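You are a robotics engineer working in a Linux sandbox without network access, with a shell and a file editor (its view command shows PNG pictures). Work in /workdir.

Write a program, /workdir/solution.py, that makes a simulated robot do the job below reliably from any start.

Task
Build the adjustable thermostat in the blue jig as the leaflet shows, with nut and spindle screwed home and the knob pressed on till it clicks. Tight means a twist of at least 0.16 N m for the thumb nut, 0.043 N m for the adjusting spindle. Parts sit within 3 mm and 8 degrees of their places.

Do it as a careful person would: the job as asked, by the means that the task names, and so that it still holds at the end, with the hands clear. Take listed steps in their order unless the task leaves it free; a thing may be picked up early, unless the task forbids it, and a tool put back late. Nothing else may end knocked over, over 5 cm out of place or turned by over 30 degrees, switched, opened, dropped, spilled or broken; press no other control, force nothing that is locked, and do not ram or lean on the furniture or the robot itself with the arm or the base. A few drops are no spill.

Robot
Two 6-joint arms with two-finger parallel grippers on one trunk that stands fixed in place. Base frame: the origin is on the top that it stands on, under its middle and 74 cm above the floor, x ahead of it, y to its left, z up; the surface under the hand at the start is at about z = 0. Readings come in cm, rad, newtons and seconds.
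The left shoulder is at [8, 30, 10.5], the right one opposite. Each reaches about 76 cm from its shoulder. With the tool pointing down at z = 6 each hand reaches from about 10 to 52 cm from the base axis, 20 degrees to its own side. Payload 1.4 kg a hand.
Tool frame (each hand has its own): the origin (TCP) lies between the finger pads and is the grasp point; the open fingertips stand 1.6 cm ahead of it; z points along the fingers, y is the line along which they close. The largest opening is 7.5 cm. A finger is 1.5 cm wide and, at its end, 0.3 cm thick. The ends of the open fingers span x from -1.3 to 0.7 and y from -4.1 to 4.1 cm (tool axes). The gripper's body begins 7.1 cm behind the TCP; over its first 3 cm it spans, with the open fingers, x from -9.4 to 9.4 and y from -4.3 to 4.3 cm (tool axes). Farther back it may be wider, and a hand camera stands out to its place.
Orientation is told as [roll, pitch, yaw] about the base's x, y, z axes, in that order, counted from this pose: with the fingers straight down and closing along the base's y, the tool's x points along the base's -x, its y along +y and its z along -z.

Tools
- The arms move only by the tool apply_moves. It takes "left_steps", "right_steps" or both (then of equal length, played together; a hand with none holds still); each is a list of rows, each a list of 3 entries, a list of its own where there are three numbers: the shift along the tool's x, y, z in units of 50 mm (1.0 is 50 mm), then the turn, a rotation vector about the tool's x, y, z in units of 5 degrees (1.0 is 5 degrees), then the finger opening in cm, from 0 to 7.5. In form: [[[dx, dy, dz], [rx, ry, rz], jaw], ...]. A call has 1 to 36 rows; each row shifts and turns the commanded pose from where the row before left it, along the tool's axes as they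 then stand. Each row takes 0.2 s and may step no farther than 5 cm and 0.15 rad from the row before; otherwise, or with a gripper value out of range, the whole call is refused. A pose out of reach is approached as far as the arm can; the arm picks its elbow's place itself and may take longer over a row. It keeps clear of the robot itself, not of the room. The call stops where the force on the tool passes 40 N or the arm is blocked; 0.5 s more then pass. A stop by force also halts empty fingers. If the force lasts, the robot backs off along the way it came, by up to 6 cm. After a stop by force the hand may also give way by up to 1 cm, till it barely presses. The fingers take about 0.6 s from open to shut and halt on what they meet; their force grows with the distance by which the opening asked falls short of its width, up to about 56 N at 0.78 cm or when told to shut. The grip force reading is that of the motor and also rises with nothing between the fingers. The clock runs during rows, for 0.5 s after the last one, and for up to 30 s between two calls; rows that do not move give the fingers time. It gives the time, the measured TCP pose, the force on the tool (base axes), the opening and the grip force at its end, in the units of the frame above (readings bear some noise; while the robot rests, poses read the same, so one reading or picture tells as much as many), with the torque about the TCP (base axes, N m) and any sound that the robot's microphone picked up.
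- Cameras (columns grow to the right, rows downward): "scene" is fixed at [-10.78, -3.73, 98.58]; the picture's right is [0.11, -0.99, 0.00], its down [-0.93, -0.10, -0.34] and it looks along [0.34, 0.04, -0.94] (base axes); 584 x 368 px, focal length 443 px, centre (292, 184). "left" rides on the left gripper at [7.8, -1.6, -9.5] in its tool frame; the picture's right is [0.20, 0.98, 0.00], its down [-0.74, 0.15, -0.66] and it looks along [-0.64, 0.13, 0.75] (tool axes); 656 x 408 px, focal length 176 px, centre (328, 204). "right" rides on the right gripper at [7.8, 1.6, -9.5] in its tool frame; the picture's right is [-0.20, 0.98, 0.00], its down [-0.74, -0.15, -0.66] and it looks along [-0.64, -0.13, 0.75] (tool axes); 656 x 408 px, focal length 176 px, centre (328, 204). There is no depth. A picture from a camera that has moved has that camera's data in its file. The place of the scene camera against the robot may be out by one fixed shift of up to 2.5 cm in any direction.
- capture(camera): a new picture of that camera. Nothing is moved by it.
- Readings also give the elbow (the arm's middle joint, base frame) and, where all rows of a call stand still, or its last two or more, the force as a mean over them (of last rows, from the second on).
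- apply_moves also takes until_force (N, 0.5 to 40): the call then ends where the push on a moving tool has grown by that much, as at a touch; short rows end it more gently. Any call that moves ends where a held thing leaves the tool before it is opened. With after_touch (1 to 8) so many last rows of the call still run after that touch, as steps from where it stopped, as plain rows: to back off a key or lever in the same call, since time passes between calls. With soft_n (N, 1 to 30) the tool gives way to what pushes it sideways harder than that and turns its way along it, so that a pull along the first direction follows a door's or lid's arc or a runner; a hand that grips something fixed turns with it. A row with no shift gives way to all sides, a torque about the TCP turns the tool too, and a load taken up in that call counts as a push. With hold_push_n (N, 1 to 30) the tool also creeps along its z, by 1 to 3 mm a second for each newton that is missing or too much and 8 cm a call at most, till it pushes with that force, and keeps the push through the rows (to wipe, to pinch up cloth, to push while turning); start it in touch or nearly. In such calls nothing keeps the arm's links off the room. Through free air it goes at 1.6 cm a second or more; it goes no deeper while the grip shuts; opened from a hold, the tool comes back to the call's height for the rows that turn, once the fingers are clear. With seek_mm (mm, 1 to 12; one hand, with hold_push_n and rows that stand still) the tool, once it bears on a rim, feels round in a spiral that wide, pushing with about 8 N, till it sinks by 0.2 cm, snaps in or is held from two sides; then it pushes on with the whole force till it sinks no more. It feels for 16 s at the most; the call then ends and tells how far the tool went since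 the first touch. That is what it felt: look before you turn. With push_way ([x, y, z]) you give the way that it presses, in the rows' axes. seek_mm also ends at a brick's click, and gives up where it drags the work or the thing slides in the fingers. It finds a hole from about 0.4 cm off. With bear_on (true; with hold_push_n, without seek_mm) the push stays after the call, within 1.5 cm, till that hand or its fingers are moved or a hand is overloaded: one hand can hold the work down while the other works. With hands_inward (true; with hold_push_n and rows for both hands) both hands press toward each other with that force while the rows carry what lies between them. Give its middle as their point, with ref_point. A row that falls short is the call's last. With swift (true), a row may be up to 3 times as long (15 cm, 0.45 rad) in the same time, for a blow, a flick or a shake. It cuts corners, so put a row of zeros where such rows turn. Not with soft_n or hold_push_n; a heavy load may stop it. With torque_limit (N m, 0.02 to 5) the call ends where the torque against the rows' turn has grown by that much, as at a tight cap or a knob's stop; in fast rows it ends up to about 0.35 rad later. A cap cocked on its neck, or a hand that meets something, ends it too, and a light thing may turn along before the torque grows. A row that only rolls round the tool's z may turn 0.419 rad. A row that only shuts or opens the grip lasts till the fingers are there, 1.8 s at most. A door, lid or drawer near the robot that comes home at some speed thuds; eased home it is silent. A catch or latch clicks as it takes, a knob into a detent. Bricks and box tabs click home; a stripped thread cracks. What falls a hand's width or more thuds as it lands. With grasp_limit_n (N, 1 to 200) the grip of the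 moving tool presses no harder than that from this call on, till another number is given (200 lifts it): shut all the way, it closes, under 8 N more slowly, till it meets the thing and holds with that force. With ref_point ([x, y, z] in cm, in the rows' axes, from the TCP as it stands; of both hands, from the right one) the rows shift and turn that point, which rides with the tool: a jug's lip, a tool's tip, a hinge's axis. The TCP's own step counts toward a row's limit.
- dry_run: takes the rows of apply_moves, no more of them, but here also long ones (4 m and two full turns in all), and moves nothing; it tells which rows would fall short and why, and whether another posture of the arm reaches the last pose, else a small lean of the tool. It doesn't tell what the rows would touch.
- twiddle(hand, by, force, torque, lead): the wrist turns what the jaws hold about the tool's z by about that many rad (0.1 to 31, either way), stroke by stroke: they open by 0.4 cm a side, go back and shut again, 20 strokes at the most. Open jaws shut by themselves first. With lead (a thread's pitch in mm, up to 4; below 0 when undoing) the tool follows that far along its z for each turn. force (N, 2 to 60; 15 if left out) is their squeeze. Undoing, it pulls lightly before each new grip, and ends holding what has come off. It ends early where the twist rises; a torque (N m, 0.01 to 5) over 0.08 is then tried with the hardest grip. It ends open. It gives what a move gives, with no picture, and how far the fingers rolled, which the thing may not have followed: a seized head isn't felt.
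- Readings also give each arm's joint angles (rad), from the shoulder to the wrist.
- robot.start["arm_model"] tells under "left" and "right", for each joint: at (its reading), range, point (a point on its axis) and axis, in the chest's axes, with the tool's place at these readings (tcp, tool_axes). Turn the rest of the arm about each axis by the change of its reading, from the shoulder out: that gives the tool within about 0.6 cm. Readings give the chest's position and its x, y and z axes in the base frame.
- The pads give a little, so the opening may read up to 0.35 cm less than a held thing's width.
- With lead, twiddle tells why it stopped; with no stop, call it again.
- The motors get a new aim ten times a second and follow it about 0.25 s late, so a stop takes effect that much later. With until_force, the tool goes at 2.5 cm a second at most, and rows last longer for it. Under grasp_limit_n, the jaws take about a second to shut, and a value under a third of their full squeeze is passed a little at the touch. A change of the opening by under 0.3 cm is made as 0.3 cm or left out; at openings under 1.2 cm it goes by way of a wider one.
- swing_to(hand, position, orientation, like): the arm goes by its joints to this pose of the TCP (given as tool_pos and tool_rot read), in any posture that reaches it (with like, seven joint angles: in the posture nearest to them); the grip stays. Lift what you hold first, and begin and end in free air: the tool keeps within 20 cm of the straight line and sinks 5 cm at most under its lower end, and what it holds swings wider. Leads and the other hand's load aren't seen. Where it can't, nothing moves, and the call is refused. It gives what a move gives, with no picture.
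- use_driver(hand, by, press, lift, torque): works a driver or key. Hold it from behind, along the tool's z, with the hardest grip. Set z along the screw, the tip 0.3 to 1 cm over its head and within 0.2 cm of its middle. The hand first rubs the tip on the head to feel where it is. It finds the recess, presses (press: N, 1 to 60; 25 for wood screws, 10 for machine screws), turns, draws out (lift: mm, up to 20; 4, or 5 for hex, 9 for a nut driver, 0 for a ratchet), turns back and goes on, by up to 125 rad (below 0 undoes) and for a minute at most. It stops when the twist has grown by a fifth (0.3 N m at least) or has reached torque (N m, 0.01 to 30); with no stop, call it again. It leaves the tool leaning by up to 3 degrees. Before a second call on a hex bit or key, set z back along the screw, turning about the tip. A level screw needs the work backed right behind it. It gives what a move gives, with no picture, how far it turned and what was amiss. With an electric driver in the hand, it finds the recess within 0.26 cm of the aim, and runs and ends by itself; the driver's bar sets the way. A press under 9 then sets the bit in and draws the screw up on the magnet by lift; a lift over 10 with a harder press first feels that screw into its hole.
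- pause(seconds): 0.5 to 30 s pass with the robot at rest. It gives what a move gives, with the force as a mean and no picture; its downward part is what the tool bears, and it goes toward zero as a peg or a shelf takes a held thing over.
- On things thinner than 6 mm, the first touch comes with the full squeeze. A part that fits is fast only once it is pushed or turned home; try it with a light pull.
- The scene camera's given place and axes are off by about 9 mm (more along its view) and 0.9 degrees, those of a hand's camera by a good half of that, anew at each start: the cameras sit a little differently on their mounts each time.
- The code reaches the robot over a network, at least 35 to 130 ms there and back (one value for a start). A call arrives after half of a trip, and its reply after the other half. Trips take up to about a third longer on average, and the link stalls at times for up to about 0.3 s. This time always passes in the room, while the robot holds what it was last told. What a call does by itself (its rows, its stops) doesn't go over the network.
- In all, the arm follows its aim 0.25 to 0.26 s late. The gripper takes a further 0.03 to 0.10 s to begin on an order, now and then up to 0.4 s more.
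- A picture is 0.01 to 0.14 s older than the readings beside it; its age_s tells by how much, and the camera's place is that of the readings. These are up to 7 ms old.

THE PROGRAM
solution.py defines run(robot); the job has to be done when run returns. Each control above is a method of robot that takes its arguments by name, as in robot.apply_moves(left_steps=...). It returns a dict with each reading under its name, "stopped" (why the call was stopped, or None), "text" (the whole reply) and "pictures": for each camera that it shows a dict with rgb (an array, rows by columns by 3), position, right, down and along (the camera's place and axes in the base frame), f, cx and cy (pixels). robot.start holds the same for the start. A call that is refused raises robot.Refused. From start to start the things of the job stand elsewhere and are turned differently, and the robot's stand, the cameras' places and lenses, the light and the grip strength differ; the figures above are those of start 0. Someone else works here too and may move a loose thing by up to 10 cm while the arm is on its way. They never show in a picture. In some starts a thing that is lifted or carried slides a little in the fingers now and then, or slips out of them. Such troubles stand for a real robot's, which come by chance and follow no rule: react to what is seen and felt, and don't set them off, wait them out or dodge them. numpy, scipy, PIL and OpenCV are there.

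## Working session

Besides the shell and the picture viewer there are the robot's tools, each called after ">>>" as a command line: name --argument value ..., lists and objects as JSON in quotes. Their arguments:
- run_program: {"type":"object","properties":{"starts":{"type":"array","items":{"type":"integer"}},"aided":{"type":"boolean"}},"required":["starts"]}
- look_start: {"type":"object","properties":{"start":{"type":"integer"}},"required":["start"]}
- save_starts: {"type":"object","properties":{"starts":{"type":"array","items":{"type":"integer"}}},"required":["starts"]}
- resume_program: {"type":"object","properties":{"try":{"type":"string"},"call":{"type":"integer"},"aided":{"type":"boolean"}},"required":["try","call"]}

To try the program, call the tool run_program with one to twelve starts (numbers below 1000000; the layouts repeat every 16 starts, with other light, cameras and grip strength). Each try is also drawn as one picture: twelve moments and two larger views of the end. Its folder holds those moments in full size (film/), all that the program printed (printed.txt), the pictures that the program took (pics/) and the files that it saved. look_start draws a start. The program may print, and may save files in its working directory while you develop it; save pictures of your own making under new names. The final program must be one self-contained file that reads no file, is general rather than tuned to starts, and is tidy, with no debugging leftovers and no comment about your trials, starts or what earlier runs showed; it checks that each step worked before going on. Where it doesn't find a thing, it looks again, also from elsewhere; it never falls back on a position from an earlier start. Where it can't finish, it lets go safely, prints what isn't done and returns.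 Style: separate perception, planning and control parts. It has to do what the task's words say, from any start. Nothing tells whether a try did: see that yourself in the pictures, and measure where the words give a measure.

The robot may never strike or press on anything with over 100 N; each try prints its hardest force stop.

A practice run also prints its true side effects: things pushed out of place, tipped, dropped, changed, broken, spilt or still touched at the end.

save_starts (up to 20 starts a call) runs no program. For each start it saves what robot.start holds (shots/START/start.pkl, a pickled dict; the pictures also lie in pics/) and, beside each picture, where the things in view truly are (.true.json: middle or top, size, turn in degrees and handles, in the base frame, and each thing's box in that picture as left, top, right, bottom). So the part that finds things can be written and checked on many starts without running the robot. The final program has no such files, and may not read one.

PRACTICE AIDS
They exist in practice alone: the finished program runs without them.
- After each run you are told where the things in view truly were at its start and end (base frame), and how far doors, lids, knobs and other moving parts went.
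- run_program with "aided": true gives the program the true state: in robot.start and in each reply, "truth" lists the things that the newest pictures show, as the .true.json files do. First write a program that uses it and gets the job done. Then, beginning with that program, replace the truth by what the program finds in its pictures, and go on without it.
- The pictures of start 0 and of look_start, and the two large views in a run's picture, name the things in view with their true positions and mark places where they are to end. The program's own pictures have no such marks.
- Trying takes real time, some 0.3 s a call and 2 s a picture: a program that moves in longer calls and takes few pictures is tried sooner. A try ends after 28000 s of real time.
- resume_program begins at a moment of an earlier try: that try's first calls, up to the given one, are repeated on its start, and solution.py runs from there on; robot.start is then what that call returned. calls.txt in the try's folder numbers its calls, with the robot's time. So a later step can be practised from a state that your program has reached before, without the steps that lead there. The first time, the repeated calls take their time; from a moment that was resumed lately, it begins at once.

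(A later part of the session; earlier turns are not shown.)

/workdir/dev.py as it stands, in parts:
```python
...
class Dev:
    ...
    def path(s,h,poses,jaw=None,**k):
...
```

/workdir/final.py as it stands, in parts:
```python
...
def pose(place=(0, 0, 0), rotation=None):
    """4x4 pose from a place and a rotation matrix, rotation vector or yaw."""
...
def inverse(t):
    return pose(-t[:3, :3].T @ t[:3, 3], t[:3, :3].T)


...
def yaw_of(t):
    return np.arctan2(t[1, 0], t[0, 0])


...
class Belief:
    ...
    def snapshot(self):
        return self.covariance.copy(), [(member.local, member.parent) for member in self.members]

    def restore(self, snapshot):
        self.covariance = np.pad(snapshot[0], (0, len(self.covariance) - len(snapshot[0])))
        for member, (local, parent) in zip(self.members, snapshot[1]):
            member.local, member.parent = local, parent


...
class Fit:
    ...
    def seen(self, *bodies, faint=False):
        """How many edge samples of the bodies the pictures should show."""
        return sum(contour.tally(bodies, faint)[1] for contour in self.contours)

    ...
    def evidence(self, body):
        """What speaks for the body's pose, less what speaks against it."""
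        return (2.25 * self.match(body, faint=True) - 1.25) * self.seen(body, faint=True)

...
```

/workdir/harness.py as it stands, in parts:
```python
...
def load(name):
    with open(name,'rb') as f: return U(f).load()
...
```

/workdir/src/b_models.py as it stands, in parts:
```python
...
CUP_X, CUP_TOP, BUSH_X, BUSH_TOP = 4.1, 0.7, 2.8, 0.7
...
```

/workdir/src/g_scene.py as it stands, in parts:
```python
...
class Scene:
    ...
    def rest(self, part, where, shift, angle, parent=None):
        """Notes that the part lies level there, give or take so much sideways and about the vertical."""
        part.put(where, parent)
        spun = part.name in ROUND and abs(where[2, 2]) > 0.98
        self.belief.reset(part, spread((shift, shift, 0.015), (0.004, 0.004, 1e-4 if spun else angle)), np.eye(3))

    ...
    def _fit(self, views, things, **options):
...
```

```bash
cd /workdir && cat src/g_scene.py && cat solution.py && cat harness.py
```

```text
from f_arm import *
from d_find import *
# =============================================================================
# Perception: the scene
# =============================================================================

SLIDE = np.array([0.4, 0.02, 0.3, 0.06, 0.18, 0.03])      # how a part may slide and turn between the pads


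class Scene:
    """Everything that is known to be on the table, kept up to date from pictures."""

    def __init__(self, robot):
        self.belief = Belief()
        self.rig = Rig(robot, self.belief)
        self.fixtures, self.parts, self.leaflets = {}, [], []
        self.strangers = np.zeros(CELLS.shape[:2], bool)
        self.to_strangers = np.zeros(CELLS.shape[:2])      # till it has been seen, anything may stand anywhere
        self.trunk = Frame(np.eye(4), None, SHAPES["trunk"])

    @property
    def things(self):
        return [*self.fixtures.values(), *self.parts]

    @property
    def robot_solids(self):
        return [self.trunk] + [solid for arm in self.rig.arms for solid in arm.solids]

    def add_part(self, name, where, level=True):
        part = Frame(where, None, SHAPES[name], name)
        self.parts.append(part)
        self.rest(part, where, 0.2, 0.07)
        if not level:
            self.belief.widen(part, spread((0, 0, 0.15), (0.06, 0.06, 0)), np.eye(3))
        elif name in PLATES:
            self.belief.widen(part, spread((0, 0, 0.03), (0.02, 0.02, 0)))
        return part

    def rest(self, part, where, shift, angle, parent=None):
        """Notes that the part lies level there, give or take so much sideways and about the vertical."""
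        part.put(where, parent)
        spun = part.name in ROUND and abs(where[2, 2]) > 0.98
        self.belief.reset(part, spread((shift, shift, 0.015), (0.004, 0.004, 1e-4 if spun else angle)), np.eye(3))

    # ---- following things ----

    def _fit(self, views, things, **options):
        sightings = []
        for view in views:
            back = inverse(view.camera.world)
            near = [thing for thing in things for middle in [carry(back, thing.middle)]
                    if middle[2] > -thing.shape.radius and np.linalg.norm(middle) < 20 + 4 * thing.shape.radius]
            sightings.append((view, near or things[:3]))
        robot = self.robot_solids if not views[0].solids else []
        return Fit(self.belief, sightings, self.things + self.leaflets + robot, **options)

    def _fit_hands(self, views, things):
        """Fits the views to things at rest; a hand whose view does not match gets a second try with more doubt."""
        before, fixtures = self.belief.snapshot(), list(self.fixtures.values())
        fit = self._fit(views, things)
        astray = [contour.view.camera.parent for contour in fit.contours
                  for found, count in [contour.tally(fixtures)] if count > 50 and found < 0.65 * count]
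        if astray:
            first = self.belief.snapshot()
            self.belief.restore(before)
            for hand in astray:
                self.belief.widen(hand, spread(0.4, 0.02))
            second = self._fit(views, things)
            if second.match(*fixtures) > fit.match(*fixtures) + 0.08:
                return second
            self.belief.restore(first)
        return fit

    def relocate(self, part, views, fit, pivot, doubt, lead=40):
        """Moves the part to where it shows plainly better than in this fit, within a doubt about a pivot."""
        best, need = self.belief.snapshot(), fit.evidence(part) + lead
        for where in fit.rivals(part, pivot, doubt):
            part.put(where, part.parent)
            self.belief.reset(part, spread(0.03, 0.015))
            trial = self._fit(views, [part], only=[part])
            if trial.evidence(part) > need and trial.match(part, faint=True) > 0.66:
                best, need, fit = self.belief.snapshot(), trial.evidence(part), trial
        self.belief.restore(best)
        return fit

    def fit(self, views, wary=False):
        """Brings the belief in line with these views of the present moment: first the hands, then their loads.

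        A load is suspected of having slid if it matches badly, or if one is `wary`."""
        loads = {arm.load: arm for arm in self.rig.arms if arm.load}
        fit = self._fit_hands(views, [thing for thing in self.things if thing not in loads])
        for part, arm in loads.items():
            held = self._fit(views, [part])
            if held.seen(part, faint=True) > 40 and (wary or held.match(part, faint=True) < 0.6):
                held = self.relocate(part, views, held, arm.hand.world @ pose((0.12, 0, TIP - 0.3)), SLIDE)
            fit.contours += held.contours
        return fit

    def look(self, *arms, wary=False):
        return self.fit([arm.view() for arm in arms], wary)

    @staticmethod
    def shown(fit, part):
        return fit.match(part) / CLARITY.get(part.name, 1.0)

    def fit_fingers(self, arm):
        """Finds how the camera sits on its hand from the fingers' outline; tells whether that has worked."""
        view, before = arm.view(), self.belief.snapshot()
        offsets = np.random.default_rng(0).multivariate_normal(np.zeros(6), self.belief.of(arm.camera), 12)
        for offset in (np.zeros(6), *offsets):
            arm.camera.nudge(offset)
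            if Fit(self.belief, [(view, arm.fingers)], arm.body).match(*arm.fingers) > 0.75:
                return True
            self.belief.restore(before)
        return False

    # ---- finding things ----

    def keep_view(self, arm):
        """A frozen view whose camera stays in the belief, so that it can be fitted later."""
        view = arm.view().freeze(self.robot_solids)
        self.belief.reset(view.camera, spread(0.0, 0.0))
        self.belief.mix(view.camera, 0.0, arm.hand, twist_rates(arm.camera.local))
        self.belief.mix(view.camera, 1.0, arm.camera, np.eye(6))
        return view

    def frozen_views(self, *arms):
        views = [arm.view() for arm in arms]
        self.fit(views)
        return [view.freeze(self.robot_solids) for view in views]

    def still(self, arm):
        return Still(*self.frozen_views(arm), [*self.fixtures.values(), *self.leaflets])

    def measure(self, part, where, views):
        """Fits the part afresh to frozen views, starting from this pose."""
        self.rest(part, where, 0.04, 0.04, part.parent)
        lean = 0.06 if part.name == "pin" else 0.02
        self.belief.widen(part, spread((0, 0, 0.05), (lean, lean, 0)))
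        return self._fit(views, [part])

    def find_scenery(self, views, least_match):
        """Finds the fixtures and the leaflets in kept views; the arms' faults come out with them."""
        fixtures = {name: Frame(np.eye(4), None, SHAPES[name], name) for name in LEVELS}
        for fixture in fixtures.values():
            self.belief.reset(fixture, spread((2, 2, 1e-3), (1e-4, 1e-4, 0.05)))
        before = self.belief.snapshot()
        for _ in range(4):
            found = find_fixtures([Still(view) for view in views])
            if len(found) < len(fixtures):
                break
            self.belief.covariance = before[0].copy()
            for name, where in found.items():
                fixtures[name].put(where)
            fit = Fit(self.belief, [(view, list(fixtures.values())) for view in views])
            if min(fit.match(fixture) for fixture in fixtures.values()) > least_match:
                self.fixtures, self.leaflets = fixtures, find_leaflets([Still(view) for view in views])
                return True
        self.belief.restore(before)
        return False

    def identify(self, stills, name, area, least_score, fallen):
        """Adds the part where the stills show it best; gives it, or None, and places that need a closer look."""
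        for still in stills:
            still.blot_out(self.parts)
        props = self.things if fallen else []
        places = resting_places(area, list(self.fixtures.values()), SHAPES[name], props)
        guesses = [guess._replace(score=guess.score - 0.1 * at_cells(self.strangers, guess.where[:3, 3]))
                   for guess in guess_part(stills, name, places, self.things + self.leaflets, props)]
        guesses.sort(key=lambda guess: -guess.score)
        if not guesses or guesses[0].score < least_score:
            return None, [guess.where for guess in guesses[:2] if guess.score > POSSIBLE]
        best = guesses[0]
        rivals = [guess.where for guess in guesses[1:3] if guess.score > best.score - 0.12
                  and (name != "spacer" or np.linalg.norm(twist_between(guess.where, best.where)[:3]) < 2)]
        sure = best.score > SURE and not rivals and not fallen
        return self.add_part(name, best.where, best.level), [] if sure else [best.where, *rivals]

    def identify_by_edges(self, views, name, poses, bearer):
        """Adds the part at the one of these poses at which its edges show best in frozen views; gives it, or None."""
        part = self.add_part(name, poses[len(poses) // 2])

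        def match(where):
            return self.measure(part, where, views).match(part, faint=True)
        support = sum(contour.support(part, poses) for contour in self.measure(part, part.world, views).contours)
        if match(max(poses[np.argsort(-support)[:15]], key=match)) < 0.5:
            self.parts.remove(part)
            return None
        self.rest(part, part.world, 0.04, 0, bearer)
        return part

    def note_strangers(self, stills):
        for still in stills:
            still.blot_out(self.parts)
        self.strangers = find_strangers(stills, self.things + self.leaflets)
        self.to_strangers = distances_to(self.strangers)
import sys; sys.path.insert(0,'/workdir')
from harness import *
def run(robot):
    robot=start(robot); job=resume('/workdir/runs/045_start66/ck_7.pkl'); og=Job.on_guide; off=[0.]
    Job.on_guide=lambda s,step,h: og(s,step,h)@pose(rotation=off[0]*(step.name=='bimetal'))
    G=[]; wrap_method(Arm,'open',lambda s,r,dt,g:g<1.7 and G.append(f"{s.gap:.2f}({ROBOT[0].last[s.side+'_grasp_force']:.0f})"))
    for a in (4.5,0,-4.5,0,5,0,-5,0):
        off[0]=np.radians(a); G.clear()
        try: job.straighten(job.stack[1],STEPS[1])
        except Setback as e: log(e,loud=True); job.free_hands()
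        off[0]=0.; r=job.check_pin(); log(a,f'{r:.2f}',near_truth(job.stack[1])[:28],*G,loud=True)
    job.withdraw()
"""Development only: logging, overlays, checkpoints."""
import sys,os,pickle,time,json,glob,traceback
sys.path[:0]=['/workdir/src','/workdir']
import i_job
from i_job import *
np.set_printoptions(precision=2,suppress=True,linewidth=200)
T0=time.time()
class Proxy:
    def __init__(s,robot,calls=0): s.__dict__.update(robot=robot,calls=calls,start=robot.start,Refused=robot.Refused,truth={},last=robot.start); s.note(robot.start)
    def note(s,r):
        tr=r.get('truth') or []
        if isinstance(tr,dict): tr=tr.get('things',[])
        s.now=tr
        for t in tr:
            k=(t['name'],)+(tuple(np.round(t['centre'][:2])) if 'spacer' in t['name'] else ()); s.truth[k]=t
    def __getattr__(s,name):
        f=getattr(s.robot,name)
        def g(**k):
            s.calls+=1; r=f(**k); s.note(r)
            if 'time' in r: s.last=r
            if name not in('capture','dry_run'):
                if r.get('stopped') or any(w in r['text'].lower() for w in ('short','click','crack','thud','sound','hear')):
                    log('TEXT',name,r.get('stopped'),[l for l in r['text'].split('\n') if l and not l.startswith(('left_','right_','chest','time'))],[k for k in r if k not in s.start and k!='truth'])
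            return r
        return g
ROBOT=[None]; LOG=[None]
def log(*a,loud=False):
    if LOG[0] is None: LOG[0]=open('log.txt','w')
    r=ROBOT[0]; line=f"[{r.calls if r else 0} {time.time()-T0:.0f}s] "+' '.join(f'{x:.2f}' if isinstance(x,float) else str(x) for x in a)
    print(line,file=LOG[0],flush=True)
    if loud: print(line)
SH={**{k:v for k,v in SHAPES.items()},'f0':FINGERS[0],'f1':FINGERS[1]}; SHID={id(v):k for k,v in SH.items()}
class P(pickle.Pickler):
    def persistent_id(s,o):
        if isinstance(o,Proxy): return 'robot'
        if isinstance(o,Shape): return SHID.get(id(o))
class U(pickle.Unpickler):
    def persistent_load(s,k): return ROBOT[0] if k=='robot' else SH[k]
def save(name,o):
    with open(name,'wb') as f: P(f).dump(o)
def load(name):
    with open(name,'rb') as f: return U(f).load()
def overlay(c,focus=None,s=3,half=(75,60),dots=True):
    cs=c if isinstance(c,list) else [c]
    v=cs[0].view; im=cv2.resize(v.rgb[:,:,::-1].astype('u1'),None,fx=s,fy=s,interpolation=cv2.INTER_CUBIC)
    for c in cs if dots else []:
      for p,o,k,cl,u in zip(c.pixels,c.offsets,c.contrast,c.clear,c.usable):
        if not u: continue
        col=(0,255,0) if (abs(o)<.8 and k>9) else (0,0,255)
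        if not cl: col=(255,255,0) if col[1] else (255,0,255)
        cv2.circle(im,tuple(int(x) for x in ((p+.5)*s*16-8)),9,col,-1,cv2.LINE_AA,4)
    if focus is not None:
        x,y=np.clip(v.project(focus)[0],half,v.size-half).astype(int); im=im[(y-half[1])*s:(y+half[1])*s,(x-half[0])*s:(x+half[0])*s]
    return np.ascontiguousarray(im[::-1,::-1])
FOCUS=[None]; N=[0]
def safely(hook,*a,**k):
    try: hook(*a,**k)
    except Exception: log('HOOKERROR',traceback.format_exc()[-300:])
def wrap_method(cls,name,after=None,before=None):
    f=getattr(cls,name)
    def g(self,*a,**k):
        if before: safely(before,self,*a,**k)
        t=time.time(); r=f(self,*a,**k)
        if after: safely(after,self,r,time.time()-t,*a,**k)
        return r
    setattr(cls,name,g)
def sig(b,f): return np.sqrt(np.diag(b.of(f)))*[10,10,10,1e3,1e3,1e3]
MM=np.array([10,10,10,1e3,1e3,1e3])
def V(t): return '['+' '.join(f'{x:.1f}' for x in t[:3])+'|'+' '.join(f'{x:.0f}' for x in t[3:])+']'
def after_fit(s,fit,dt,views,*a,**k):
    N[0]+=1; p=FOCUS[0] if FOCUS[0] in s.parts else None; os.makedirs('dbg',exist_ok=True)
    ims=[overlay(cs,p.middle,4) if p else overlay(cs,None,2) for v in views for cs in [[c for c in fit.contours if c.view is v]]]
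    im=np.hstack(ims); cv2.putText(im,f'{N[0]} {p.name if p else ""}',(4,16),0,.6,(0,255,255),1); cv2.imwrite(f'dbg/{N[0]:04d}.jpg',im,[1,88])
    txt=' '.join(f'{b.name[:5]}={fit.match(b,faint=b is p):.2f}/{fit.seen(b,faint=b is p):.0f}' for b in ([p,s.fixtures['jig']] if p else list(s.fixtures.values())) if fit.seen(b,faint=True))
    hands=' '.join(a.side[0]+V(fit.moved[a.hand]*MM) for a in s.rig.arms if a.hand in fit.moved)
    if p and p in [a.load for a in s.rig.arms]: txt+=' '+truth_miss(p,s)
    log(f'  look{N[0]}',txt,hands,*(['part',V(twist_between(CFG['was'],p.local)*MM),'sig',V(sig(s.belief,p))] if p else []))
    JOB[0] and watch_stack(JOB[0])
JOB=[None]; LASTT={}
def watch_stack(job):
    for p in job.stack:
        if p.name=='spacer': continue
        for t in ROBOT[0].now:
            if NAMES.get(t['name'])==p.name:
                now=np.r_[t['centre'],0 if p.name in ROUND else t['yaw'],t['tilt']]; old=LASTT.setdefault(p.name,now)
                if (np.abs(now-old)>[.15,.15,.15,1.5,1.5]).any(): log('MOVED',p.name,old,'->',now); LASTT[p.name]=now
def before_fit(s,views,*a,**k):
    once=CFG.pop('once',None); CFG['was']=FOCUS[0] and FOCUS[0].local
    if CFG.get('keep') or once:
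        os.makedirs('dbg',exist_ok=True)
        for v in views: v.__dict__.pop('tints',None); v.__dict__.pop('ridges',None)
        save(f'dbg/{N[0]+1:04d}{once or ""}.pkl',(s,views,FOCUS[0]))
CFG={}
def instrument():
    wrap_method(Scene,'fit',after_fit,before_fit)
    wrap_method(Scene,'fit_fingers',lambda s,r,dt,arm:log('fingers',arm.side,arm.gap,r,arm.camera.local[:3,3],sig(s.belief,arm.camera).round(1)))
    st={}
    wrap_method(Arm,'settle',lambda s,r,dt,frame,goal,tol,*a:log('  settle',r,ROBOT[0].calls-st['n'],V(st['m']),'->',V(miss_of(frame,goal)*MM)),lambda s,frame,goal,*a:st.update(n=ROBOT[0].calls,m=miss_of(frame,goal)*MM))
    wrap_method(Arm,'shut',lambda s,r,dt,f:log('shut',s.gap,ROBOT[0].last[s.side+'_grasp_force']))
    wrap_method(Planner,'route',lambda s,r,dt,arm,goal,*a,**k:log('route',arm.side,len(r or ''),f'{dt:.1f}s',arm.hand_pose(goal)[:3,3].round(1)))
    wrap_method(Planner,'viewpoint',lambda s,r,dt,arm,target,*a,**k:log('viewpoint',arm.side,f'{dt:.1f}s',target.mean(0),None if r is None else (arm.hand_pose(r[-1])@arm.camera.local)[:3,3]-target.mean(0)))
    def tr(s,r,dt,part,*a,**k):
        r,direct=r; start=part.world
        log('transfer',part.name,start[:3,3],f'{dt:.1f}s',st.pop('asked',0),st.pop('no',0),*([None] if r is None else ['direct' if direct else f'RELAY {r.goal[:3,3]} tilt {np.degrees(tilt_of(r.goal)):.0f}',r.merit,r.arm.side,'contact',carry(r.hold,[0,0,TIP]),'toolz',(start@r.hold)[:3,2],'toolx',(start@r.hold)[:3,0],(r.goal@r.hold)[:3,0]]))
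    wrap_method(Planner,'move_for',tr)
    wrap_method(Arm,'objection',lambda s,r,dt,p:r and len(p)!=12 and log('objection',len(p),r[:230]))
    def pl(s,r,dt,step,**k):
        if not CFG.get('pulses'): return
        I=lambda v:' '.join(f'{x*1e3:5.1f}' for x in v); l=ROBOT[0].last
        log('      pulse',I(step),'|',I(s.q-st['q']),'| dz',I(s.dead_zone[(step>0).astype(int),np.arange(6)]/DEAD_ZONE/1e3),l[s.side+'_ft_force'])
    wrap_method(Arm,'_pulse',pl,lambda s,step:st.update(q=s.q.copy()))
    wrap_method(Job,'pick',lambda s,r,dt,part,way:log('PICKED',part.name,way.arm.side,way.arm.gap,near_truth(part)),lambda s,part,*a,**k:FOCUS.__setitem__(0,part))
    def rl(s,r,dt,part,views,fit,*a):
        if r is not fit: log('RELOCATE',part.name,len(views),f'{fit.match(part,faint=True):.2f} -> {r.match(part,faint=True):.2f}/{r.seen(part,faint=True)}',V(twist_between(st['rl'],part.local)*MM),truth_miss(part,s))
    wrap_method(Scene,'relocate',rl,lambda s,part,*a:st.update(rl=part.local))
    def me(s,fit,dt,part,where,views):
        FOCUS[0]=part; st['me']=f'{fit.match(part,faint=True):.2f}/{fit.seen(part,faint=True)}x{len(views)}'; st['mv']=views
        cv2.imwrite(f'dbg/{N[0]:04d}m.jpg',np.hstack([overlay(c,part.middle,4,(50,50)) for c in fit.contours]),[1,88])
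    wrap_method(Scene,'measure',me)
    def ex(s,r,dt,part,*a):
        step=next(x for x in STEPS[len(s.stack)::-1] if x.name==part.name)
        log('EXAMINE',part.name,st['me'],f'{r:.2f}',V(twist_between(s.on_guide(step,step.seat),part.world)*MM),f'tilt {np.degrees(tilt_of(inverse(s.foot)@part.world)):.1f}',near_truth(part))
        for v in st['mv']: v.__dict__.pop('tints',None); v.__dict__.pop('ridges',None)
        save(f'dbg/{N[0]:04d}exam.pkl',(s.scene,st['mv'],part))
    wrap_method(Job,'examine',ex)
    wrap_method(Job,'straighten',lambda s,r,dt,p,step:log('STRAIGHT',near_truth(p)),lambda s,p,step:log('PINCH',near_truth(p)))
    wrap_method(Planner,'pinch',lambda s,r,dt,p,w:log('pinchway',f'{dt:.1f}s',*([None] if r is None else [r.merit,r.arm.side,(w@r.hold)[:3,2],(w@r.hold)[:3,0]])))
    wrap_method(Job,'lower',lambda s,r,dt,arm,step,*a:log('LOWER',step.name,r,f'{s.height_of(arm.load)-step.release:.2f}'))
    wrap_method(Planner,'way_out',lambda s,r,dt,arm:log('WAYOUT',arm.side,r is not None,arm.hand.place))
    def idn(s,r,dt,stills,name,*a):
        if a[2]: keep_stills(f'fallen_{ROBOT[0].calls}_{name}.pkl',s,stills,name,a[0],r[0])
        log('IDENT',name,len(stills),f'{dt:.1f}s',[f'{g.score:.2f}' for g in st['g'][:3]],len(r[1]),*([r[0].place,f'{np.degrees(yaw_of(r[0].world)):.0f}/{np.degrees(tilt_of(r[0].world)):.0f}',near_truth(r[0],True)] if r[0] else [None]))
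    wrap_method(Scene,'identify',idn)
    import g_scene; gp=g_scene.guess_part
    def gp2(*a): st['g']=gp(*a); return st['g']
    g_scene.guess_part=gp2
    def fs(s,r,dt,views,*a):
        log('SCENERY',r,f'{dt:.1f}s',{n:f.place[:2] for n,f in s.fixtures.items()},[(l.place[:2],int(np.degrees(yaw_of(l.world)))) for l in s.leaflets])
    wrap_method(Scene,'find_scenery',fs,lambda s,views,*a:save('scenery.pkl',(s,views)))
    def ns(s,r,dt,stills):
        out=[]
        for x in stills:
            x=copy.copy(x); x.__dict__.pop('tints'); x.__dict__.pop('untold'); out.append(x)
        save('stills.pkl',(s,out,ROBOT[0].truth))
    wrap_method(Scene,'note_strangers',ns)
    wrap_method(Job,'fit_part',None,lambda s,step:JOB.__setitem__(0,s))
    wrap_method(Job,'wind',lambda s,r,dt,arm,th,c,stride:log('WIND',r,stride,f'h {s.height_of(s.stack[-1]):.2f}',st.pop('tw'),near_truth(s.stack[-1])),lambda *a:st.update(tw=[]))
    wrap_method(Arm,'trace',lambda s,r,dt,c:st.get('tw',[]).append(r))
    wrap_method(Arm,'push',lambda s,r,dt,p,f,q:log('PUSH',f,ROBOT[0].last[s.side+'_ft_force'],s.load.place,near_truth(s.load)))
    def co(s,r,dt,step):
        log('DONE',step.name,near_truth(s.stack[-1]),near_truth(s.stack[0])); checkpoint(s,len(s.stack))
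    wrap_method(Job,'carry_out',co)
    wrap_method(Job,'take_stock',lambda s,r,dt:checkpoint(s,0))
    def fh(s):
        if sys.exc_info()[1] and sys.exc_info()[1] is not st.get('exc'):
            st['exc']=sys.exc_info()[1]; log('RECOVER',sys.exc_info()[1],near_truth(FOCUS[0]) if FOCUS[0] else ''); checkpoint(s,f'r{ROBOT[0].calls}')
    wrap_method(Job,'free_hands',None,fh)
    wrap_method(Job,'check_load',None,lambda *a:CFG.update(once='load'))
    def al(arm,hand):
        r=al0(arm,hand); q=arm.posture(hand)[0]
        if JOB[0]: print(f'{JOB[0].planner._arm_room(arm,q[None],[PARKED])[0]:.2f}',int(r),*q.round(3),file=open('allowed.txt','a'))
        return r
    al0=Planner._is_allowed; Planner._is_allowed=staticmethod(al)
    wrap_method(Arm,'may_take',lambda s,r,dt,q:st.update(asked=st.get('asked',0)+1,no=st.get('no',0)+(not r)))
def keep_stills(path,s,stills,name,area,part):
    out=[]
    for x in stills:
        x=copy.copy(x); x.__dict__.pop('tints'); x.__dict__.pop('untold'); out.append(x)
    save(path,(s,out,ROBOT[0].truth,name,area,part))
def truth_miss(part,scene):
    ts=[t for t in ROBOT[0].now if NAMES.get(t['name'])==part.name]
    if not ts: return ''
    t=min(ts,key=lambda t:np.linalg.norm(part.middle-t['centre'])); d=t['centre']-part.middle
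    return 'HELD[%.0f %.0f %.0f|%.0f/%.0f y%.0f]'%(*d*10,t['tilt'],np.degrees(tilt_of(part.world)),0 if part.name in ROUND else wrap(t['yaw']+90-np.degrees(yaw_of(inverse(scene.fixtures['jig'].world)@part.world)),90))
def near_truth(part,all=False):
    r=ROBOT[0]; ts=[t for t in (r.truth.values() if all else r.now) if NAMES.get(t['name'])==part.name]
    if not ts: return 'unseen'
    t=min(ts,key=lambda t:np.linalg.norm(part.middle-t['centre'])); return f"T{t['centre']} {t['yaw']:.0f}/{t['tilt']:.0f} z{t['foot_top_z']}"
NAMES={'thermostat bracket':'bracket','bimetal strip':'bimetal','ceramic push pin':'pin','ceramic spacer':'spacer','copper contact blade':'copper','brass contact blade':'brass','steel bridge':'bridge','washer':'washer','red stop ring':'ring','thumb nut':'nut','adjusting spindle':'spindle','black knob':'knob','square ceramic tube':'tube'}
def truth_pose(t):
    n=NAMES[t['name']]; c=np.array(t['centre'],float); y=np.radians(t['yaw'])
    if n=='spindle' and t['tilt']>45: return pose([c[0],c[1],.9],y)@pose(rotation=[0,-np.pi/2,0])@pose([0,0,-2.34])
    return pose([c[0],c[1],1.4 if n=='brass' and t['foot_top_z'][0]>.5 else t['foot_top_z'][0]],y)@pose([-SHAPES[n].middle[0],0,0])
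def start(robot,**cfg):
    CFG.update(cfg); instrument(); ROBOT[0]=Proxy(robot); return ROBOT[0]
def checkpoint(job,name):
    save(f'ck_{name}.pkl',(job,ROBOT[0].calls,ROBOT[0].truth)); log('CHECKPOINT',name,'call',ROBOT[0].calls)
def resume(path):
    job,ROBOT[0].__dict__['calls'],ROBOT[0].__dict__['truth']=load(path); return job
def add_truth_parts(job,truth):
    jig=job.scene.fixtures['jig']; p=jig.place
    true=np.array([27.5 if p[0]>25 else 22.5,np.round((p[1]-1)/5)*5+1,0]); fix=jig.world@inverse(pose(true,-np.pi/2))
    for t in truth.values():
        if t['name'] in NAMES:
            part=job.scene.add_part(NAMES[t['name']],fix@truth_pose(t))
    return fix
def tell(r,side):
    log('REPLY',{k.replace(side+'_',''):v for k,v in r.items() if (k.startswith(side) and 'elbow' not in k) or k in('stopped','time','sound')})
    log('TEXT',' / '.join(l for l in r['text'].split('\n') if not l.startswith(('left_','right_','chest','time')))[:900])
def truths(job,*names):
    r=ROBOT[0]; log('TRUTH',[(NAMES[t['name']],t['centre'],t['yaw'],t['tilt'],t['foot_top_z']) for t in r.now if NAMES.get(t['name']) in names])
```

```bash
cd /workdir && cat src/c_fit.py | sed -n 1,433p
```

```text
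from b_models import *
# =============================================================================
# Perception: what is known, and how well
# =============================================================================

def spread(shift, angle):
    """Covariance of a pose that is off by about so much along and about its axes."""
    return np.diag(np.r_[np.broadcast_to(shift, 3), np.broadcast_to(angle, 3)] ** 2)


class Frame:
    """A pose relative to a parent frame, and the solid that rides on it."""

    def __init__(self, local, parent=None, shape=None, name=""):
        self.local, self.parent, self.shape, self.name = np.array(local, float), parent, shape, name
        self.slots = None

    @property
    def world(self):
        return self.local if self.parent is None else self.parent.world @ self.local

    @property
    def place(self):
        return self.world[:3, 3]

    @property
    def middle(self):
        return carry(self.world, self.shape.middle)

    def chain(self):
        return [self] + (self.parent.chain() if self.parent else [])

    def put(self, world, parent=None):
        self.parent, self.local = parent, world if parent is None else inverse(parent.world) @ world

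    def nudge(self, twist):
        self.local = self.local @ pose(twist[:3], twist[3:])


class Numbers:
    """Unknown numbers that are estimated along with the frames."""

    def __init__(self, values):
        self.local, self.parent, self.slots = np.array(values, float), None, None

    def nudge(self, step):
        self.local = self.local + step


class Belief:
    """The joint Gaussian error of all frames and numbers (a Kalman filter)."""

    def __init__(self):
        self.members, self.covariance = [], np.zeros((0, 0))

    def reset(self, member, covariance, axes=None):
        """Forgets how the member was known; from now on it is as uncertain as given."""
        if member.slots is None:
            member.slots = len(self.covariance) + np.arange(len(covariance))
            self.covariance = np.pad(self.covariance, (0, len(covariance)))
            self.members.append(member)
        self.covariance[member.slots] = self.covariance[:, member.slots] = 0
        self.widen(member, covariance, axes)
        return member

    def widen(self, member, covariance, axes=None):
        """Adds uncertainty, given in the member's own axes or in others."""
        if axes is not None:
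            into = np.kron(np.eye(2), member.world[:3, :3].T @ axes)
            covariance = into @ covariance @ into.T
        self.covariance[np.ix_(member.slots, member.slots)] += covariance

    def mix(self, member, own_share, other, other_share):
        """The member's error becomes a linear blend of itself and another member's."""
        for matrix in (self.covariance, self.covariance.T):
            matrix[member.slots] = own_share * matrix[member.slots] + other_share @ matrix[other.slots]

    def of(self, member):
        return self.covariance[np.ix_(member.slots, member.slots)]

    def snapshot(self):
        return self.covariance.copy(), [(member.local, member.parent) for member in self.members]

    def restore(self, snapshot):
        self.covariance = np.pad(snapshot[0], (0, len(self.covariance) - len(snapshot[0])))
        for member, (local, parent) in zip(self.members, snapshot[1]):
            member.local, member.parent = local, parent


# =============================================================================
# Perception: pictures
# =============================================================================

HUES = ((0.17, 0.29, 0.54), (0.20, 0.48, 0.32), (0.51, 0.39, 0.10), (0.60, 0.27, 0.13), (0.66, 0.18, 0.16),
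        (0.34, 0.335, 0.325))
TINTS = ("blue", "green", "brass", "copper", "red", "light", "dark", "black", "pale")
TINT_OF = {**{name: number for number, name in enumerate(TINTS)}, "white": 5, "steel": 5, "zinc": 5}
LIGHT, DARK, BLACK, PALE = 5, 6, 7, 8


def tint_maps(rgb, even_out=False):
    """How much each pixel looks like each of the tints (0 to 255), with the table as the measure of grey.

    `even_out` discounts wide patches of glare and shade, for all tints but the pale one."""
    rgb = np.float32(rgb)
    few = rgb[::4, ::4].reshape(-1, 3)
    plain = few[(np.ptp(few, axis=1) < 0.3 * few.max(1)) & (few.max(1) > 40) & (few.max(1) < 175)]
    table = np.median(plain, axis=0) if len(plain) > 50 else np.full(3, 85.0)
    balanced = cv2.GaussianBlur(rgb, (0, 0), 0.6) * np.float32(table.mean() / table)
    total = balanced.sum(2, keepdims=True)
    hue = (balanced + 3) / (total + 9)
    hues = np.float32(HUES)
    likeness = (2 * hue @ hues.T - (hues ** 2).sum(1)) / 0.006
    likeness = np.exp(likeness - likeness.max(2, keepdims=True))
    likeness /= likeness.sum(2, keepdims=True)
    brightness, grey = total / np.float32(table.sum()), likeness[..., 5:]
    pale = np.clip((brightness - 1.4) / 0.5, 0, 1)
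    if even_out:
        levels = np.where((grey > 0.5) & (brightness > 0.45), np.minimum(brightness, 1.7), 1.0)[2::4, 2::4]
        levels = cv2.medianBlur(np.uint8(100 * levels), 25)
        brightness = brightness / cv2.resize(np.float32(levels) / 100, rgb.shape[1::-1])[..., None]
    light, black = np.clip((brightness - 1.25) / 0.5, 0, 1), np.clip((0.55 - brightness) / 0.25, 0, 1)
    maps = np.concatenate([likeness[..., :5], grey * light, grey * (1 - light - black), grey * black, pale], -1)
    return np.uint8(np.rint(255 * maps))


def camera_pose(picture):
    """Where the robot takes the picture's camera to be."""
    axes = np.transpose([picture["right"], picture["down"], picture["along"]])
    return pose(picture["position"], Rotation.from_matrix(axes).as_matrix())


class View:
    """A picture and the frame of its camera (x right, y down, z along the view)."""
    solids = ()      # the robot as it stood then, if it has moved on

    def __init__(self, picture, camera):
        self.camera, self.focal = camera, picture["f"]
        self.centre = np.array([picture["cx"], picture["cy"]]) - 0.5
        self.rgb = picture["rgb"]
        self.size = np.array(self.rgb.shape[1::-1])

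    def tints(self):
        return tint_maps(self.rgb)

    def ridges(self):
        """How much each pixel looks like an edge (0 to 1), for normals in eight directions."""
        smooth = cv2.GaussianBlur(np.float32(self.rgb), (0, 0), 0.7)
        x, y = (cv2.Sobel(smooth, -1, *order, scale=0.25) for order in ((1, 0), (0, 1)))
        slopes = np.stack([np.linalg.norm(x * np.cos(a) + y * np.sin(a), axis=2) for a in np.arange(8) * np.pi / 8], -1)
        steepest = cv2.dilate(slopes.max(2), np.ones((3, 3), np.uint8))[..., None]
        return np.minimum(slopes / 12, 1) * (slopes / (steepest + 1e-3)) ** 2

    def freeze(self, robot_solids):
        """Makes the view stay valid after the robot has moved on."""
        self.camera = Frame(self.camera.world)
        self.solids = [Frame(inverse(self.camera.world) @ solid.world, self.camera, solid.shape) for solid in robot_solids]
        return self

    def project(self, points):
        local = carry(inverse(self.camera.world), points)
        return self.centre + self.focal * local[..., :2] / np.maximum(local[..., 2:], 1e-3), local[..., 2]

    def rays(self, pixels):
        flat = (np.asarray(pixels, float) - self.centre) / self.focal
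        return unit(np.concatenate([flat, np.ones_like(flat[..., :1])], -1)) @ self.camera.world[:3, :3].T

    def holds(self, pixels, border=3):
        return ((pixels > border) & (pixels < self.size - 1 - border)).all(-1)

    def colours(self, pixels):
        """Interpolated colours along rows of pixels."""
        if not pixels.size:
            return np.zeros(pixels.shape[:2] + (3,), np.float32)
        return cv2.remap(np.float32(self.rgb), np.float32(pixels), None, cv2.INTER_LINEAR, borderMode=cv2.BORDER_REPLICATE)


def first_hits(bodies, eye, rays):
    """Distance to the first body along each unit ray, the body's number and the piece's."""
    nearest, body_hit, piece_hit = np.full(len(rays), np.inf), np.full(len(rays), -1), np.full(len(rays), -1)
    for number, body in enumerate(bodies):
        towards = body.middle - eye
        beyond = towards @ towards - (body.shape.radius + 0.1) ** 2
        near = np.flatnonzero(rays @ towards > (np.sqrt(beyond) if beyond > 0 else -np.inf))
        if len(near):
            back = inverse(body.world)
            distance, piece = body.shape.cast(carry(back, eye), rays[near] @ back[:3, :3].T)
            closer = distance < nearest[near]
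            hit = near[closer]
            nearest[hit], body_hit[hit], piece_hit[hit] = distance[closer], number, piece[closer]
    return nearest, body_hit, piece_hit


def paints_along(bodies, eye, rays):
    _, body, piece = first_hits(bodies, eye, rays)
    paints = [bodies[b].shape.pieces[p].paint if b >= 0 else "table" for b, p in zip(body, piece)]
    return np.array(paints, dtype="U8")


# =============================================================================
# Perception: fitting solid models to pictures
# =============================================================================

EDGE_TRUST = 0.15     # neighbouring edge samples share their errors, so each counts for less
FINE_REACH = 1.3      # pixels within which the last step of a fit looks for an edge
TINT_REACH = 3.5      # farther off than this, edges are told apart by their tints


class Contour:
    """The visible edge samples of some bodies in one view."""

    def __init__(self, view, bodies, others=(), spacing=1.5):
        self.view, self.bodies = view, bodies
        eye = view.camera.place
        parts = [body.shape.contour(carry(inverse(body.world), eye)) for body in bodies]
        self.rows, self.outline = (np.concatenate([part[k] for part in parts]) for k in (0, 1))
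        self.body = np.repeat(np.arange(len(bodies)), [len(part[0]) for part in parts])
        self.update()
        share = np.minimum(self.stretch * np.array([body.shape.step for body in bodies])[self.body] / spacing, 1)
        self._keep(view.holds(self.pixels) & (self.depth > 1.5) & (np.diff(np.floor(np.cumsum(share)), prepend=0) > 0))
        everything = [*bodies, *(body for body in others if body not in bodies), *view.solids]
        beside = view.rays(self.pixels + 0.3 * self.normals * self.outline[:, None])
        self._keep(first_hits(everything, eye, beside)[0] > np.linalg.norm(self.points - eye, axis=1) - 0.1)
        self._rate(everything)

    def _keep(self, chosen):
        self.rows, self.body, self.outline = self.rows[chosen], self.body[chosen], self.outline[chosen]
        self.update()

    def update(self):
        """Projects the samples with the present poses."""
        poses = np.array([body.world for body in self.bodies])[self.body]
        turned = np.einsum("nij,nkj->nki", poses[:, :3, :3], self.rows.reshape(-1, 3, 3))
        self.points = turned[:, 0] + poses[:, :3, 3]
        self.pixels, self.depth = self.view.project(self.points)
        along = (self.view.project(self.points + 0.01 * turned[:, 1])[0] - self.pixels) * 100
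        self.stretch = np.linalg.norm(along, axis=1)
        self.normals = unit(along[:, ::-1] * [1, -1])
        outward = self.view.project(self.points + 0.01 * turned[:, 2])[0] - self.pixels
        self.normals *= np.where((outward * self.normals).sum(1) < 0, -1, 1)[:, None]

    def _rate(self, everything):
        """Notes for each sample how near the next edge lies and which paints it parts."""
        view, eye = self.view, self.view.camera.place
        self.crowd = np.full(len(self.pixels), 9.0)
        if len(self.pixels):
            pairs = cKDTree(self.pixels).query_pairs(3.0, output_type="ndarray")
            for i, j in (pairs.T, pairs.T[::-1]):
                offset = self.pixels[j] - self.pixels[i]
                across = np.abs((offset * self.normals[i]).sum(1))
                near = (across > 0.5) & ((offset ** 2).sum(1) - across ** 2 < 1.2)
                np.minimum.at(self.crowd, i[near], across[near])
        inner, outer = (paints_along(everything, eye, view.rays(self.pixels + side * self.normals))
                        for side in (-0.7, 0.7))
        self.clear = inner != outer
        self.inner, self.outer = (np.array([TINT_OF.get(paint, DARK) for paint in side], int) for side in (inner, outer))
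        self.on_finger = np.array([body.shape in FINGERS for body in self.bodies])[self.body]
        self.usable = np.where(self.on_finger, self.clear, inner != "hand")

    def pixel_rates(self, frames):
        """Pixels that each sample moves along its normal for each unit of each frame's twist."""
        view = self.view
        flat = (self.pixels - view.centre) / view.focal
        pull = np.c_[self.normals, -(self.normals * flat).sum(1)] * (view.focal / self.depth)[:, None]
        pull = pull @ view.camera.world[:3, :3].T
        rates, chains = np.zeros((len(pull), 6 * len(frames))), [body.chain() for body in self.bodies]
        for k, frame in enumerate(frames):
            sign = (np.array([frame in chain for chain in chains], float) - (frame in view.camera.chain()))[self.body]
            moved, t = np.flatnonzero(sign), frame.world
            both = np.c_[pull[moved] @ t[:3, :3], np.cross(self.points[moved] - t[:3, 3], pull[moved]) @ t[:3, :3]]
            rates[moved, 6 * k:6 * k + 6] = sign[moved, None] * both
        return rates

    def _line(self, chosen, steps):
        return self.pixels[chosen, None] + steps[None, :, None] * self.normals[chosen, None]

    def _sharp_edges(self, chosen, reach):
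        """Offset along the normal to the likeliest change of colour, and its contrast."""
        steps = np.arange(-np.ceil(reach.max() * 2) - 3, np.ceil(reach.max() * 2) + 4) / 2
        line, sideways = self._line(chosen, steps), self.normals[chosen, None, ::-1] * [1, -1]
        profile = sum(self.view.colours(line + k * sideways) for k in (-0.7, 0, 0.7)) / 3
        slope = np.linalg.norm(profile[:, 4:] + profile[:, 3:-1] - profile[:, 1:-3] - profile[:, :-4], axis=2) / 2
        steps = steps[2:-2]
        peaks = (slope[:, 1:-1] >= slope[:, :-2]) & (slope[:, 1:-1] > slope[:, 2:])
        merit = peaks * np.sqrt(slope[:, 1:-1]) * np.exp(-0.5 * (steps[1:-1] / (0.7 * reach[:, None])) ** 2)
        best, each = merit.argmax(1) + 1, np.arange(len(slope))
        before, top, after = slope[each, best - 1], slope[each, best], slope[each, best + 1]
        between = np.clip(0.5 * (before - after) / np.minimum(before - 2 * top + after, -1e-6), -1, 1)
        return steps[best] + 0.5 * between, top * (merit.max(1) > 0)

    def _tint_edges(self, chosen, reach):
        """Offset along the normal to the likeliest change from the inner tint to the outer one."""
        steps = np.arange(-int(reach.max()) - 3, int(reach.max()) + 4)
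        x, y = np.clip(np.rint(self._line(chosen, steps)).astype(int), 0, self.view.size - 1).transpose(2, 0, 1)
        tints = self.view.tints

        def share_of(tint):
            tint = tint[chosen, None]
            shaded = (tint == DARK) & (self.inner[chosen, None] != BLACK)
            return tints[y, x, tint] / 255 + shaded * tints[y, x, BLACK] / 255
        falls, rises = (p[:, :-5] + p[:, 1:-4] - p[:, 4:-1] - p[:, 5:] for p in (share_of(self.inner), -share_of(self.outer)))
        change, steps = np.minimum(falls, rises + 0.5) / 2, steps[:-5] + 2.5
        best = (change * np.exp(-0.5 * (steps / (0.8 * reach[:, None])) ** 2)).argmax(1)
        top = np.maximum(change[np.arange(len(best)), best], 0)
        share = (np.abs(steps - steps[best, None]) < 3.5) * np.maximum(change - 0.5 * top[:, None], 0) + 1e-9
        return (share * steps).sum(1) / share.sum(1), 40 * top * (top > 0.3)

    def measure(self, reach):
        """Looks for each sample's edge within so many pixels."""
        self.reach = reach = np.broadcast_to(reach, len(self.pixels))
        self.offsets, self.contrast = np.zeros((2, len(self.pixels)))
        near = (reach <= TINT_REACH) | self.on_finger
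        for chosen, finder in ((near, self._sharp_edges), (~near & (self.inner != self.outer), self._tint_edges)):
            chosen = np.flatnonzero(chosen & self.usable)
            if len(chosen):
                self.offsets[chosen], self.contrast[chosen] = finder(chosen, reach[chosen])

    def weights(self, misses):
        variance = np.where(self.clear, 0.25, 0.6) ** 2 + 18 / np.maximum(self.contrast, 0.1) ** 2
        variance += np.where(self.crowd < 2.6, np.where(self.clear, 0.35, 1.5), 0) ** 2 + (0.2 * (self.reach - 1.2)) ** 2
        return EDGE_TRUST * (self.contrast > 0) / variance / (1 + (misses / (0.45 * self.reach)) ** 2) ** 2

    def _samples(self, bodies, faint):
        """Which samples belong to the bodies; `faint` takes in those between faces of the same paint."""
        return np.array([body in bodies for body in self.bodies])[self.body] & self.usable & (self.clear | faint)

    def support(self, body, poses):
        """How many of the body's samples would lie on edges, were it at each of these poses."""
        own = np.flatnonzero(self._samples([body], True))
        stride = len(own) // 120 + 1
        own, view = own[::stride], self.view
        x, y = np.clip(np.rint(view.project(carry_all(poses, self.rows[own, :3]))[0]).astype(int), 0, view.size - 1).T
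        ways = np.rint(np.arctan2(self.normals[own, 1], self.normals[own, 0]) * 8 / np.pi).astype(int) % 8
        return stride * view.ridges[y.T, x.T, ways].sum(1)

    def _tally(self, chosen):
        return np.array([(chosen & (np.abs(self.offsets) < 0.8) & (self.contrast > 9)).sum(), chosen.sum()])

    def tally(self, bodies, faint=False):
        """How many of the bodies' samples lie on an edge, and how many there are."""
        return self._tally(self._samples(bodies, faint))

    def tally_mark(self, body):
        """The same for the rim of the body's mark, if the view is close enough to show it."""
        x, radius = MARKS[body.name]
        on_rim = np.abs(np.hypot(self.rows[:, 0] - x, self.rows[:, 1]) - radius) < 0.01
        return self._tally(self._samples([body], True) & on_rim & (self.depth < self.view.focal / 10))


class Fit:
    """Moves the uncertain frames till the models' edges lie on those in the pictures.

    `sightings` are pairs (view, bodies); `others` only hide things.  With `only`, all
    other frames count as exact and the belief is left as it was."""

    def __init__(self, belief, sightings, others=(), only=None, widest=40.0):
        chains = [frame for view, bodies in sightings for body in (view.camera, *bodies) for frame in body.chain()]
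        self.frames = frames = only or [frame for frame in dict.fromkeys(chains) if frame.slots is not None]
        slots = np.concatenate([frame.slots for frame in frames])
        prior, starts = belief.covariance[np.ix_(slots, slots)], [frame.local for frame in frames]
        moved, cap, drift, fine_rounds = np.zeros(len(slots)), None, np.inf, 0
        while fine_rounds < 2:
            if drift > 1.0:
                self.contours, drift = [Contour(view, bodies, others) for view, bodies in sightings], 0.0
            rates = [contour.pixel_rates(frames) for contour in self.contours]
            reaches = [FINE_REACH + 2.5 * np.sqrt(np.maximum(((r @ prior) * r).sum(1), 0)) for r in rates]
            cap = min(widest, max(r.max(initial=0) for r in reaches)) if cap is None else 0.68 * cap
            cap = max(cap, FINE_REACH)
            fine_rounds += cap == FINE_REACH
            for contour, reach in zip(self.contours, reaches):
                contour.measure(np.minimum(reach, cap))
            step = np.zeros(len(slots))
            for _ in range(3):
                normal, right = np.zeros_like(prior), np.zeros(len(slots))
                for contour, r in zip(self.contours, rates):
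                    weighted = r.T * contour.weights(contour.offsets - r @ step)
                    normal, right = normal + weighted @ r, right + weighted @ contour.offsets
                gain = np.linalg.inv(np.eye(len(slots)) + normal @ prior)
                pull = gain @ (right + normal @ moved)
                step = prior @ pull - moved
            moved += step
            for k, (frame, start) in enumerate(zip(frames, starts)):
                frame.local = start
                frame.nudge(moved[6 * k:6 * k + 6])
            for contour in self.contours:
                contour.update()
            drift += max(np.abs(r @ step).max(initial=0) for r in rates)
        for contour in self.contours:
            contour.measure(1.5)
        self.moved = dict(zip(frames, moved.reshape(-1, 6)))
        if not only:
            links = belief.covariance[:, slots]
            for member in belief.members:
                if member not in frames:
                    member.nudge(links[member.slots] @ pull)
            shrunk = belief.covariance - links @ gain @ normal @ links.T
            belief.covariance = (shrunk + shrunk.T) / 2

    def seen(self, *bodies, faint=False):
        """How many edge samples of the bodies the pictures should show."""
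        return sum(contour.tally(bodies, faint)[1] for contour in self.contours)

    def match(self, *bodies, faint=False):
        """The share of those that they do show."""
        return sum(contour.tally(bodies, faint)[0] for contour in self.contours) / max(self.seen(*bodies, faint=faint), 1)

    def evidence(self, body):
        """What speaks for the body's pose, less what speaks against it."""
        return (2.25 * self.match(body, faint=True) - 1.25) * self.seen(body, faint=True)

    def rivals(self, body, pivot, doubt):
        """Distinct poses at which the body's edges find much support, within a doubt about a pivot."""
        random, held = np.random.default_rng(0), inverse(pivot) @ body.world

        def poses_of(twists):
            poses = np.tile(np.eye(4), (len(twists), 1, 1))
            poses[:, :3, 3], poses[:, :3, :3] = twists[:, :3], Rotation.from_rotvec(twists[:, 3:]).as_matrix()
            return pivot @ poses @ held
        twists = random.normal(size=(4000, 1, 6)) * doubt * random.choice([0.15, 0.5, 1.0], (4000, 1, 1))
        for keep, size in ((150, 1.0), (60, 0.6), (60, 0.0)):
            poses = poses_of(twists.reshape(-1, 6))
            support = sum(contour.support(body, poses) for contour in self.contours).reshape(twists.shape[:2])
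            best = np.argsort(-support.max(1))[:keep]
            steps = random.normal(size=(keep, 12, 6)) * np.minimum(doubt, np.repeat([0.05, 0.02], 3)) * size
            twists = twists[best, support.argmax(1)[best], None] + steps * (np.arange(12) > 0)[:, None]
        poses, found = poses_of(twists[:, 0]), []
        points = carry_all(poses, body.shape.edges[::10, :3])
        for k in range(len(poses)):
            if all(np.linalg.norm(points[k] - points[j], axis=1).max() > 0.12 for j in found):
                found.append(k)
        return poses[found[:4]]
```

```bash
cd /workdir && cat > t_swing.py <<'EOF'
import sys; sys.path.insert(0,'/workdir')
from harness import *
def swing(scene, strip, rider, views):
    start, before = strip.world, scene.belief.snapshot()
    out=[]
    for a in np.radians(np.arange(-12,12.1,2)):
        scene.rest(strip, start @ pose(rotation=a), 0.02, 0.015, strip.parent)
        fit = scene._fit(views, [strip, rider], only=[strip])
        out.append((np.degrees(a), np.degrees(yaw_of(inverse(strip.parent.world)@strip.world)), fit.evidence(strip), fit.evidence(rider), fit.seen(strip,faint=True), fit.seen(rider,faint=True)))
    scene.belief.restore(before)
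    return np.array(out)
for f in sys.argv[1:]:
    scene,views,pin=load(f)
    strip=pin.parent
    pin.local=pose((CUP_X,0,0.17))
    t=time.time(); r=swing(scene,strip,pin,views[-2:]); print(f,len(views),time.time()-t); print(r.round(1))
EOF
./py t_swing.py runs/046_start66/dbg/0019exam.pkl runs/046_start66/dbg/0023exam.pkl; grep -n "CUP_X\|CUP_TOP" src/b_models.py
```

```text
runs/046_start66/dbg/0019exam.pkl 5 1.282313585281372
[[ -12.   -15.8 -319.8 -109.8  389.   113. ]
 [ -10.   -13.2 -260.8  -73.5  385.   111. ]
 [  -8.   -11.5 -224.3  -94.8  381.   110. ]
 [  -6.   -10.2 -217.   -72.   377.   108. ]
 [  -4.    -9.  -233.   -74.5  370.   110. ]
 [  -2.    -6.6 -269.8  -47.2  358.   108. ]
 [   0.    -5.5 -270.5   -4.2  355.   106. ]
 [   2.    -2.7 -293.8  -38.8  352.   103. ]
 [   4.     0.5 -188.5   -0.2  347.   101. ]
 [   6.     3.5  158.2   32.7  336.    98. ]
 [   8.     3.6  166.2   26.2  335.    96. ]
 [  10.     3.8  167.    26.2  338.    96. ]
 [  12.     3.9  154.3   18.5  341.    95. ]]
runs/046_start66/dbg/0023exam.pkl 5 1.3886818885803223
[[ -12.   -16.1 -318.   -84.2  339.   107. ]
 [ -10.   -14.4 -314.  -104.2  343.   105. ]
 [  -8.   -11.7 -259.5  -92.   348.   106. ]
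 [  -6.   -10.  -284.  -107.2  355.   102. ]
 [  -4.    -8.5 -272.8 -110.8  346.   103. ]
 [  -2.    -5.9 -266.5  -68.2  332.   105. ]
 [   0.    -4.5 -243.2  -73.5  326.   102. ]
 [   2.    -3.2 -258.8  -83.8  324.   103. ]
 [   4.    -0.7 -227.2  -65.8  324.   103. ]
 [   6.     2.9   56.8   56.   311.   101. ]
 [   8.     3.    64.5   60.5  312.   101. ]
 [  10.     3.2   80.5   61.7  310.   100. ]
 [  12.     3.7   26.8   57.   308.   102. ]]
12:CUP_X, CUP_TOP, BUSH_X, BUSH_TOP = 4.1, 0.7, 2.8, 0.7
62:     + [disc(CUP_X, 0, 0.4, PLATE, CUP_TOP, "zinc", [disc(CUP_X, 0, 0.28, 0.2, CUP_TOP)])]),
97:MARKS = {"nut": (0, 0.6), "knob": (0, 0.39), "copper": (3.1, 0.2), "brass": (3.1, 0.2), "bimetal": (CUP_X, 0.4),
```

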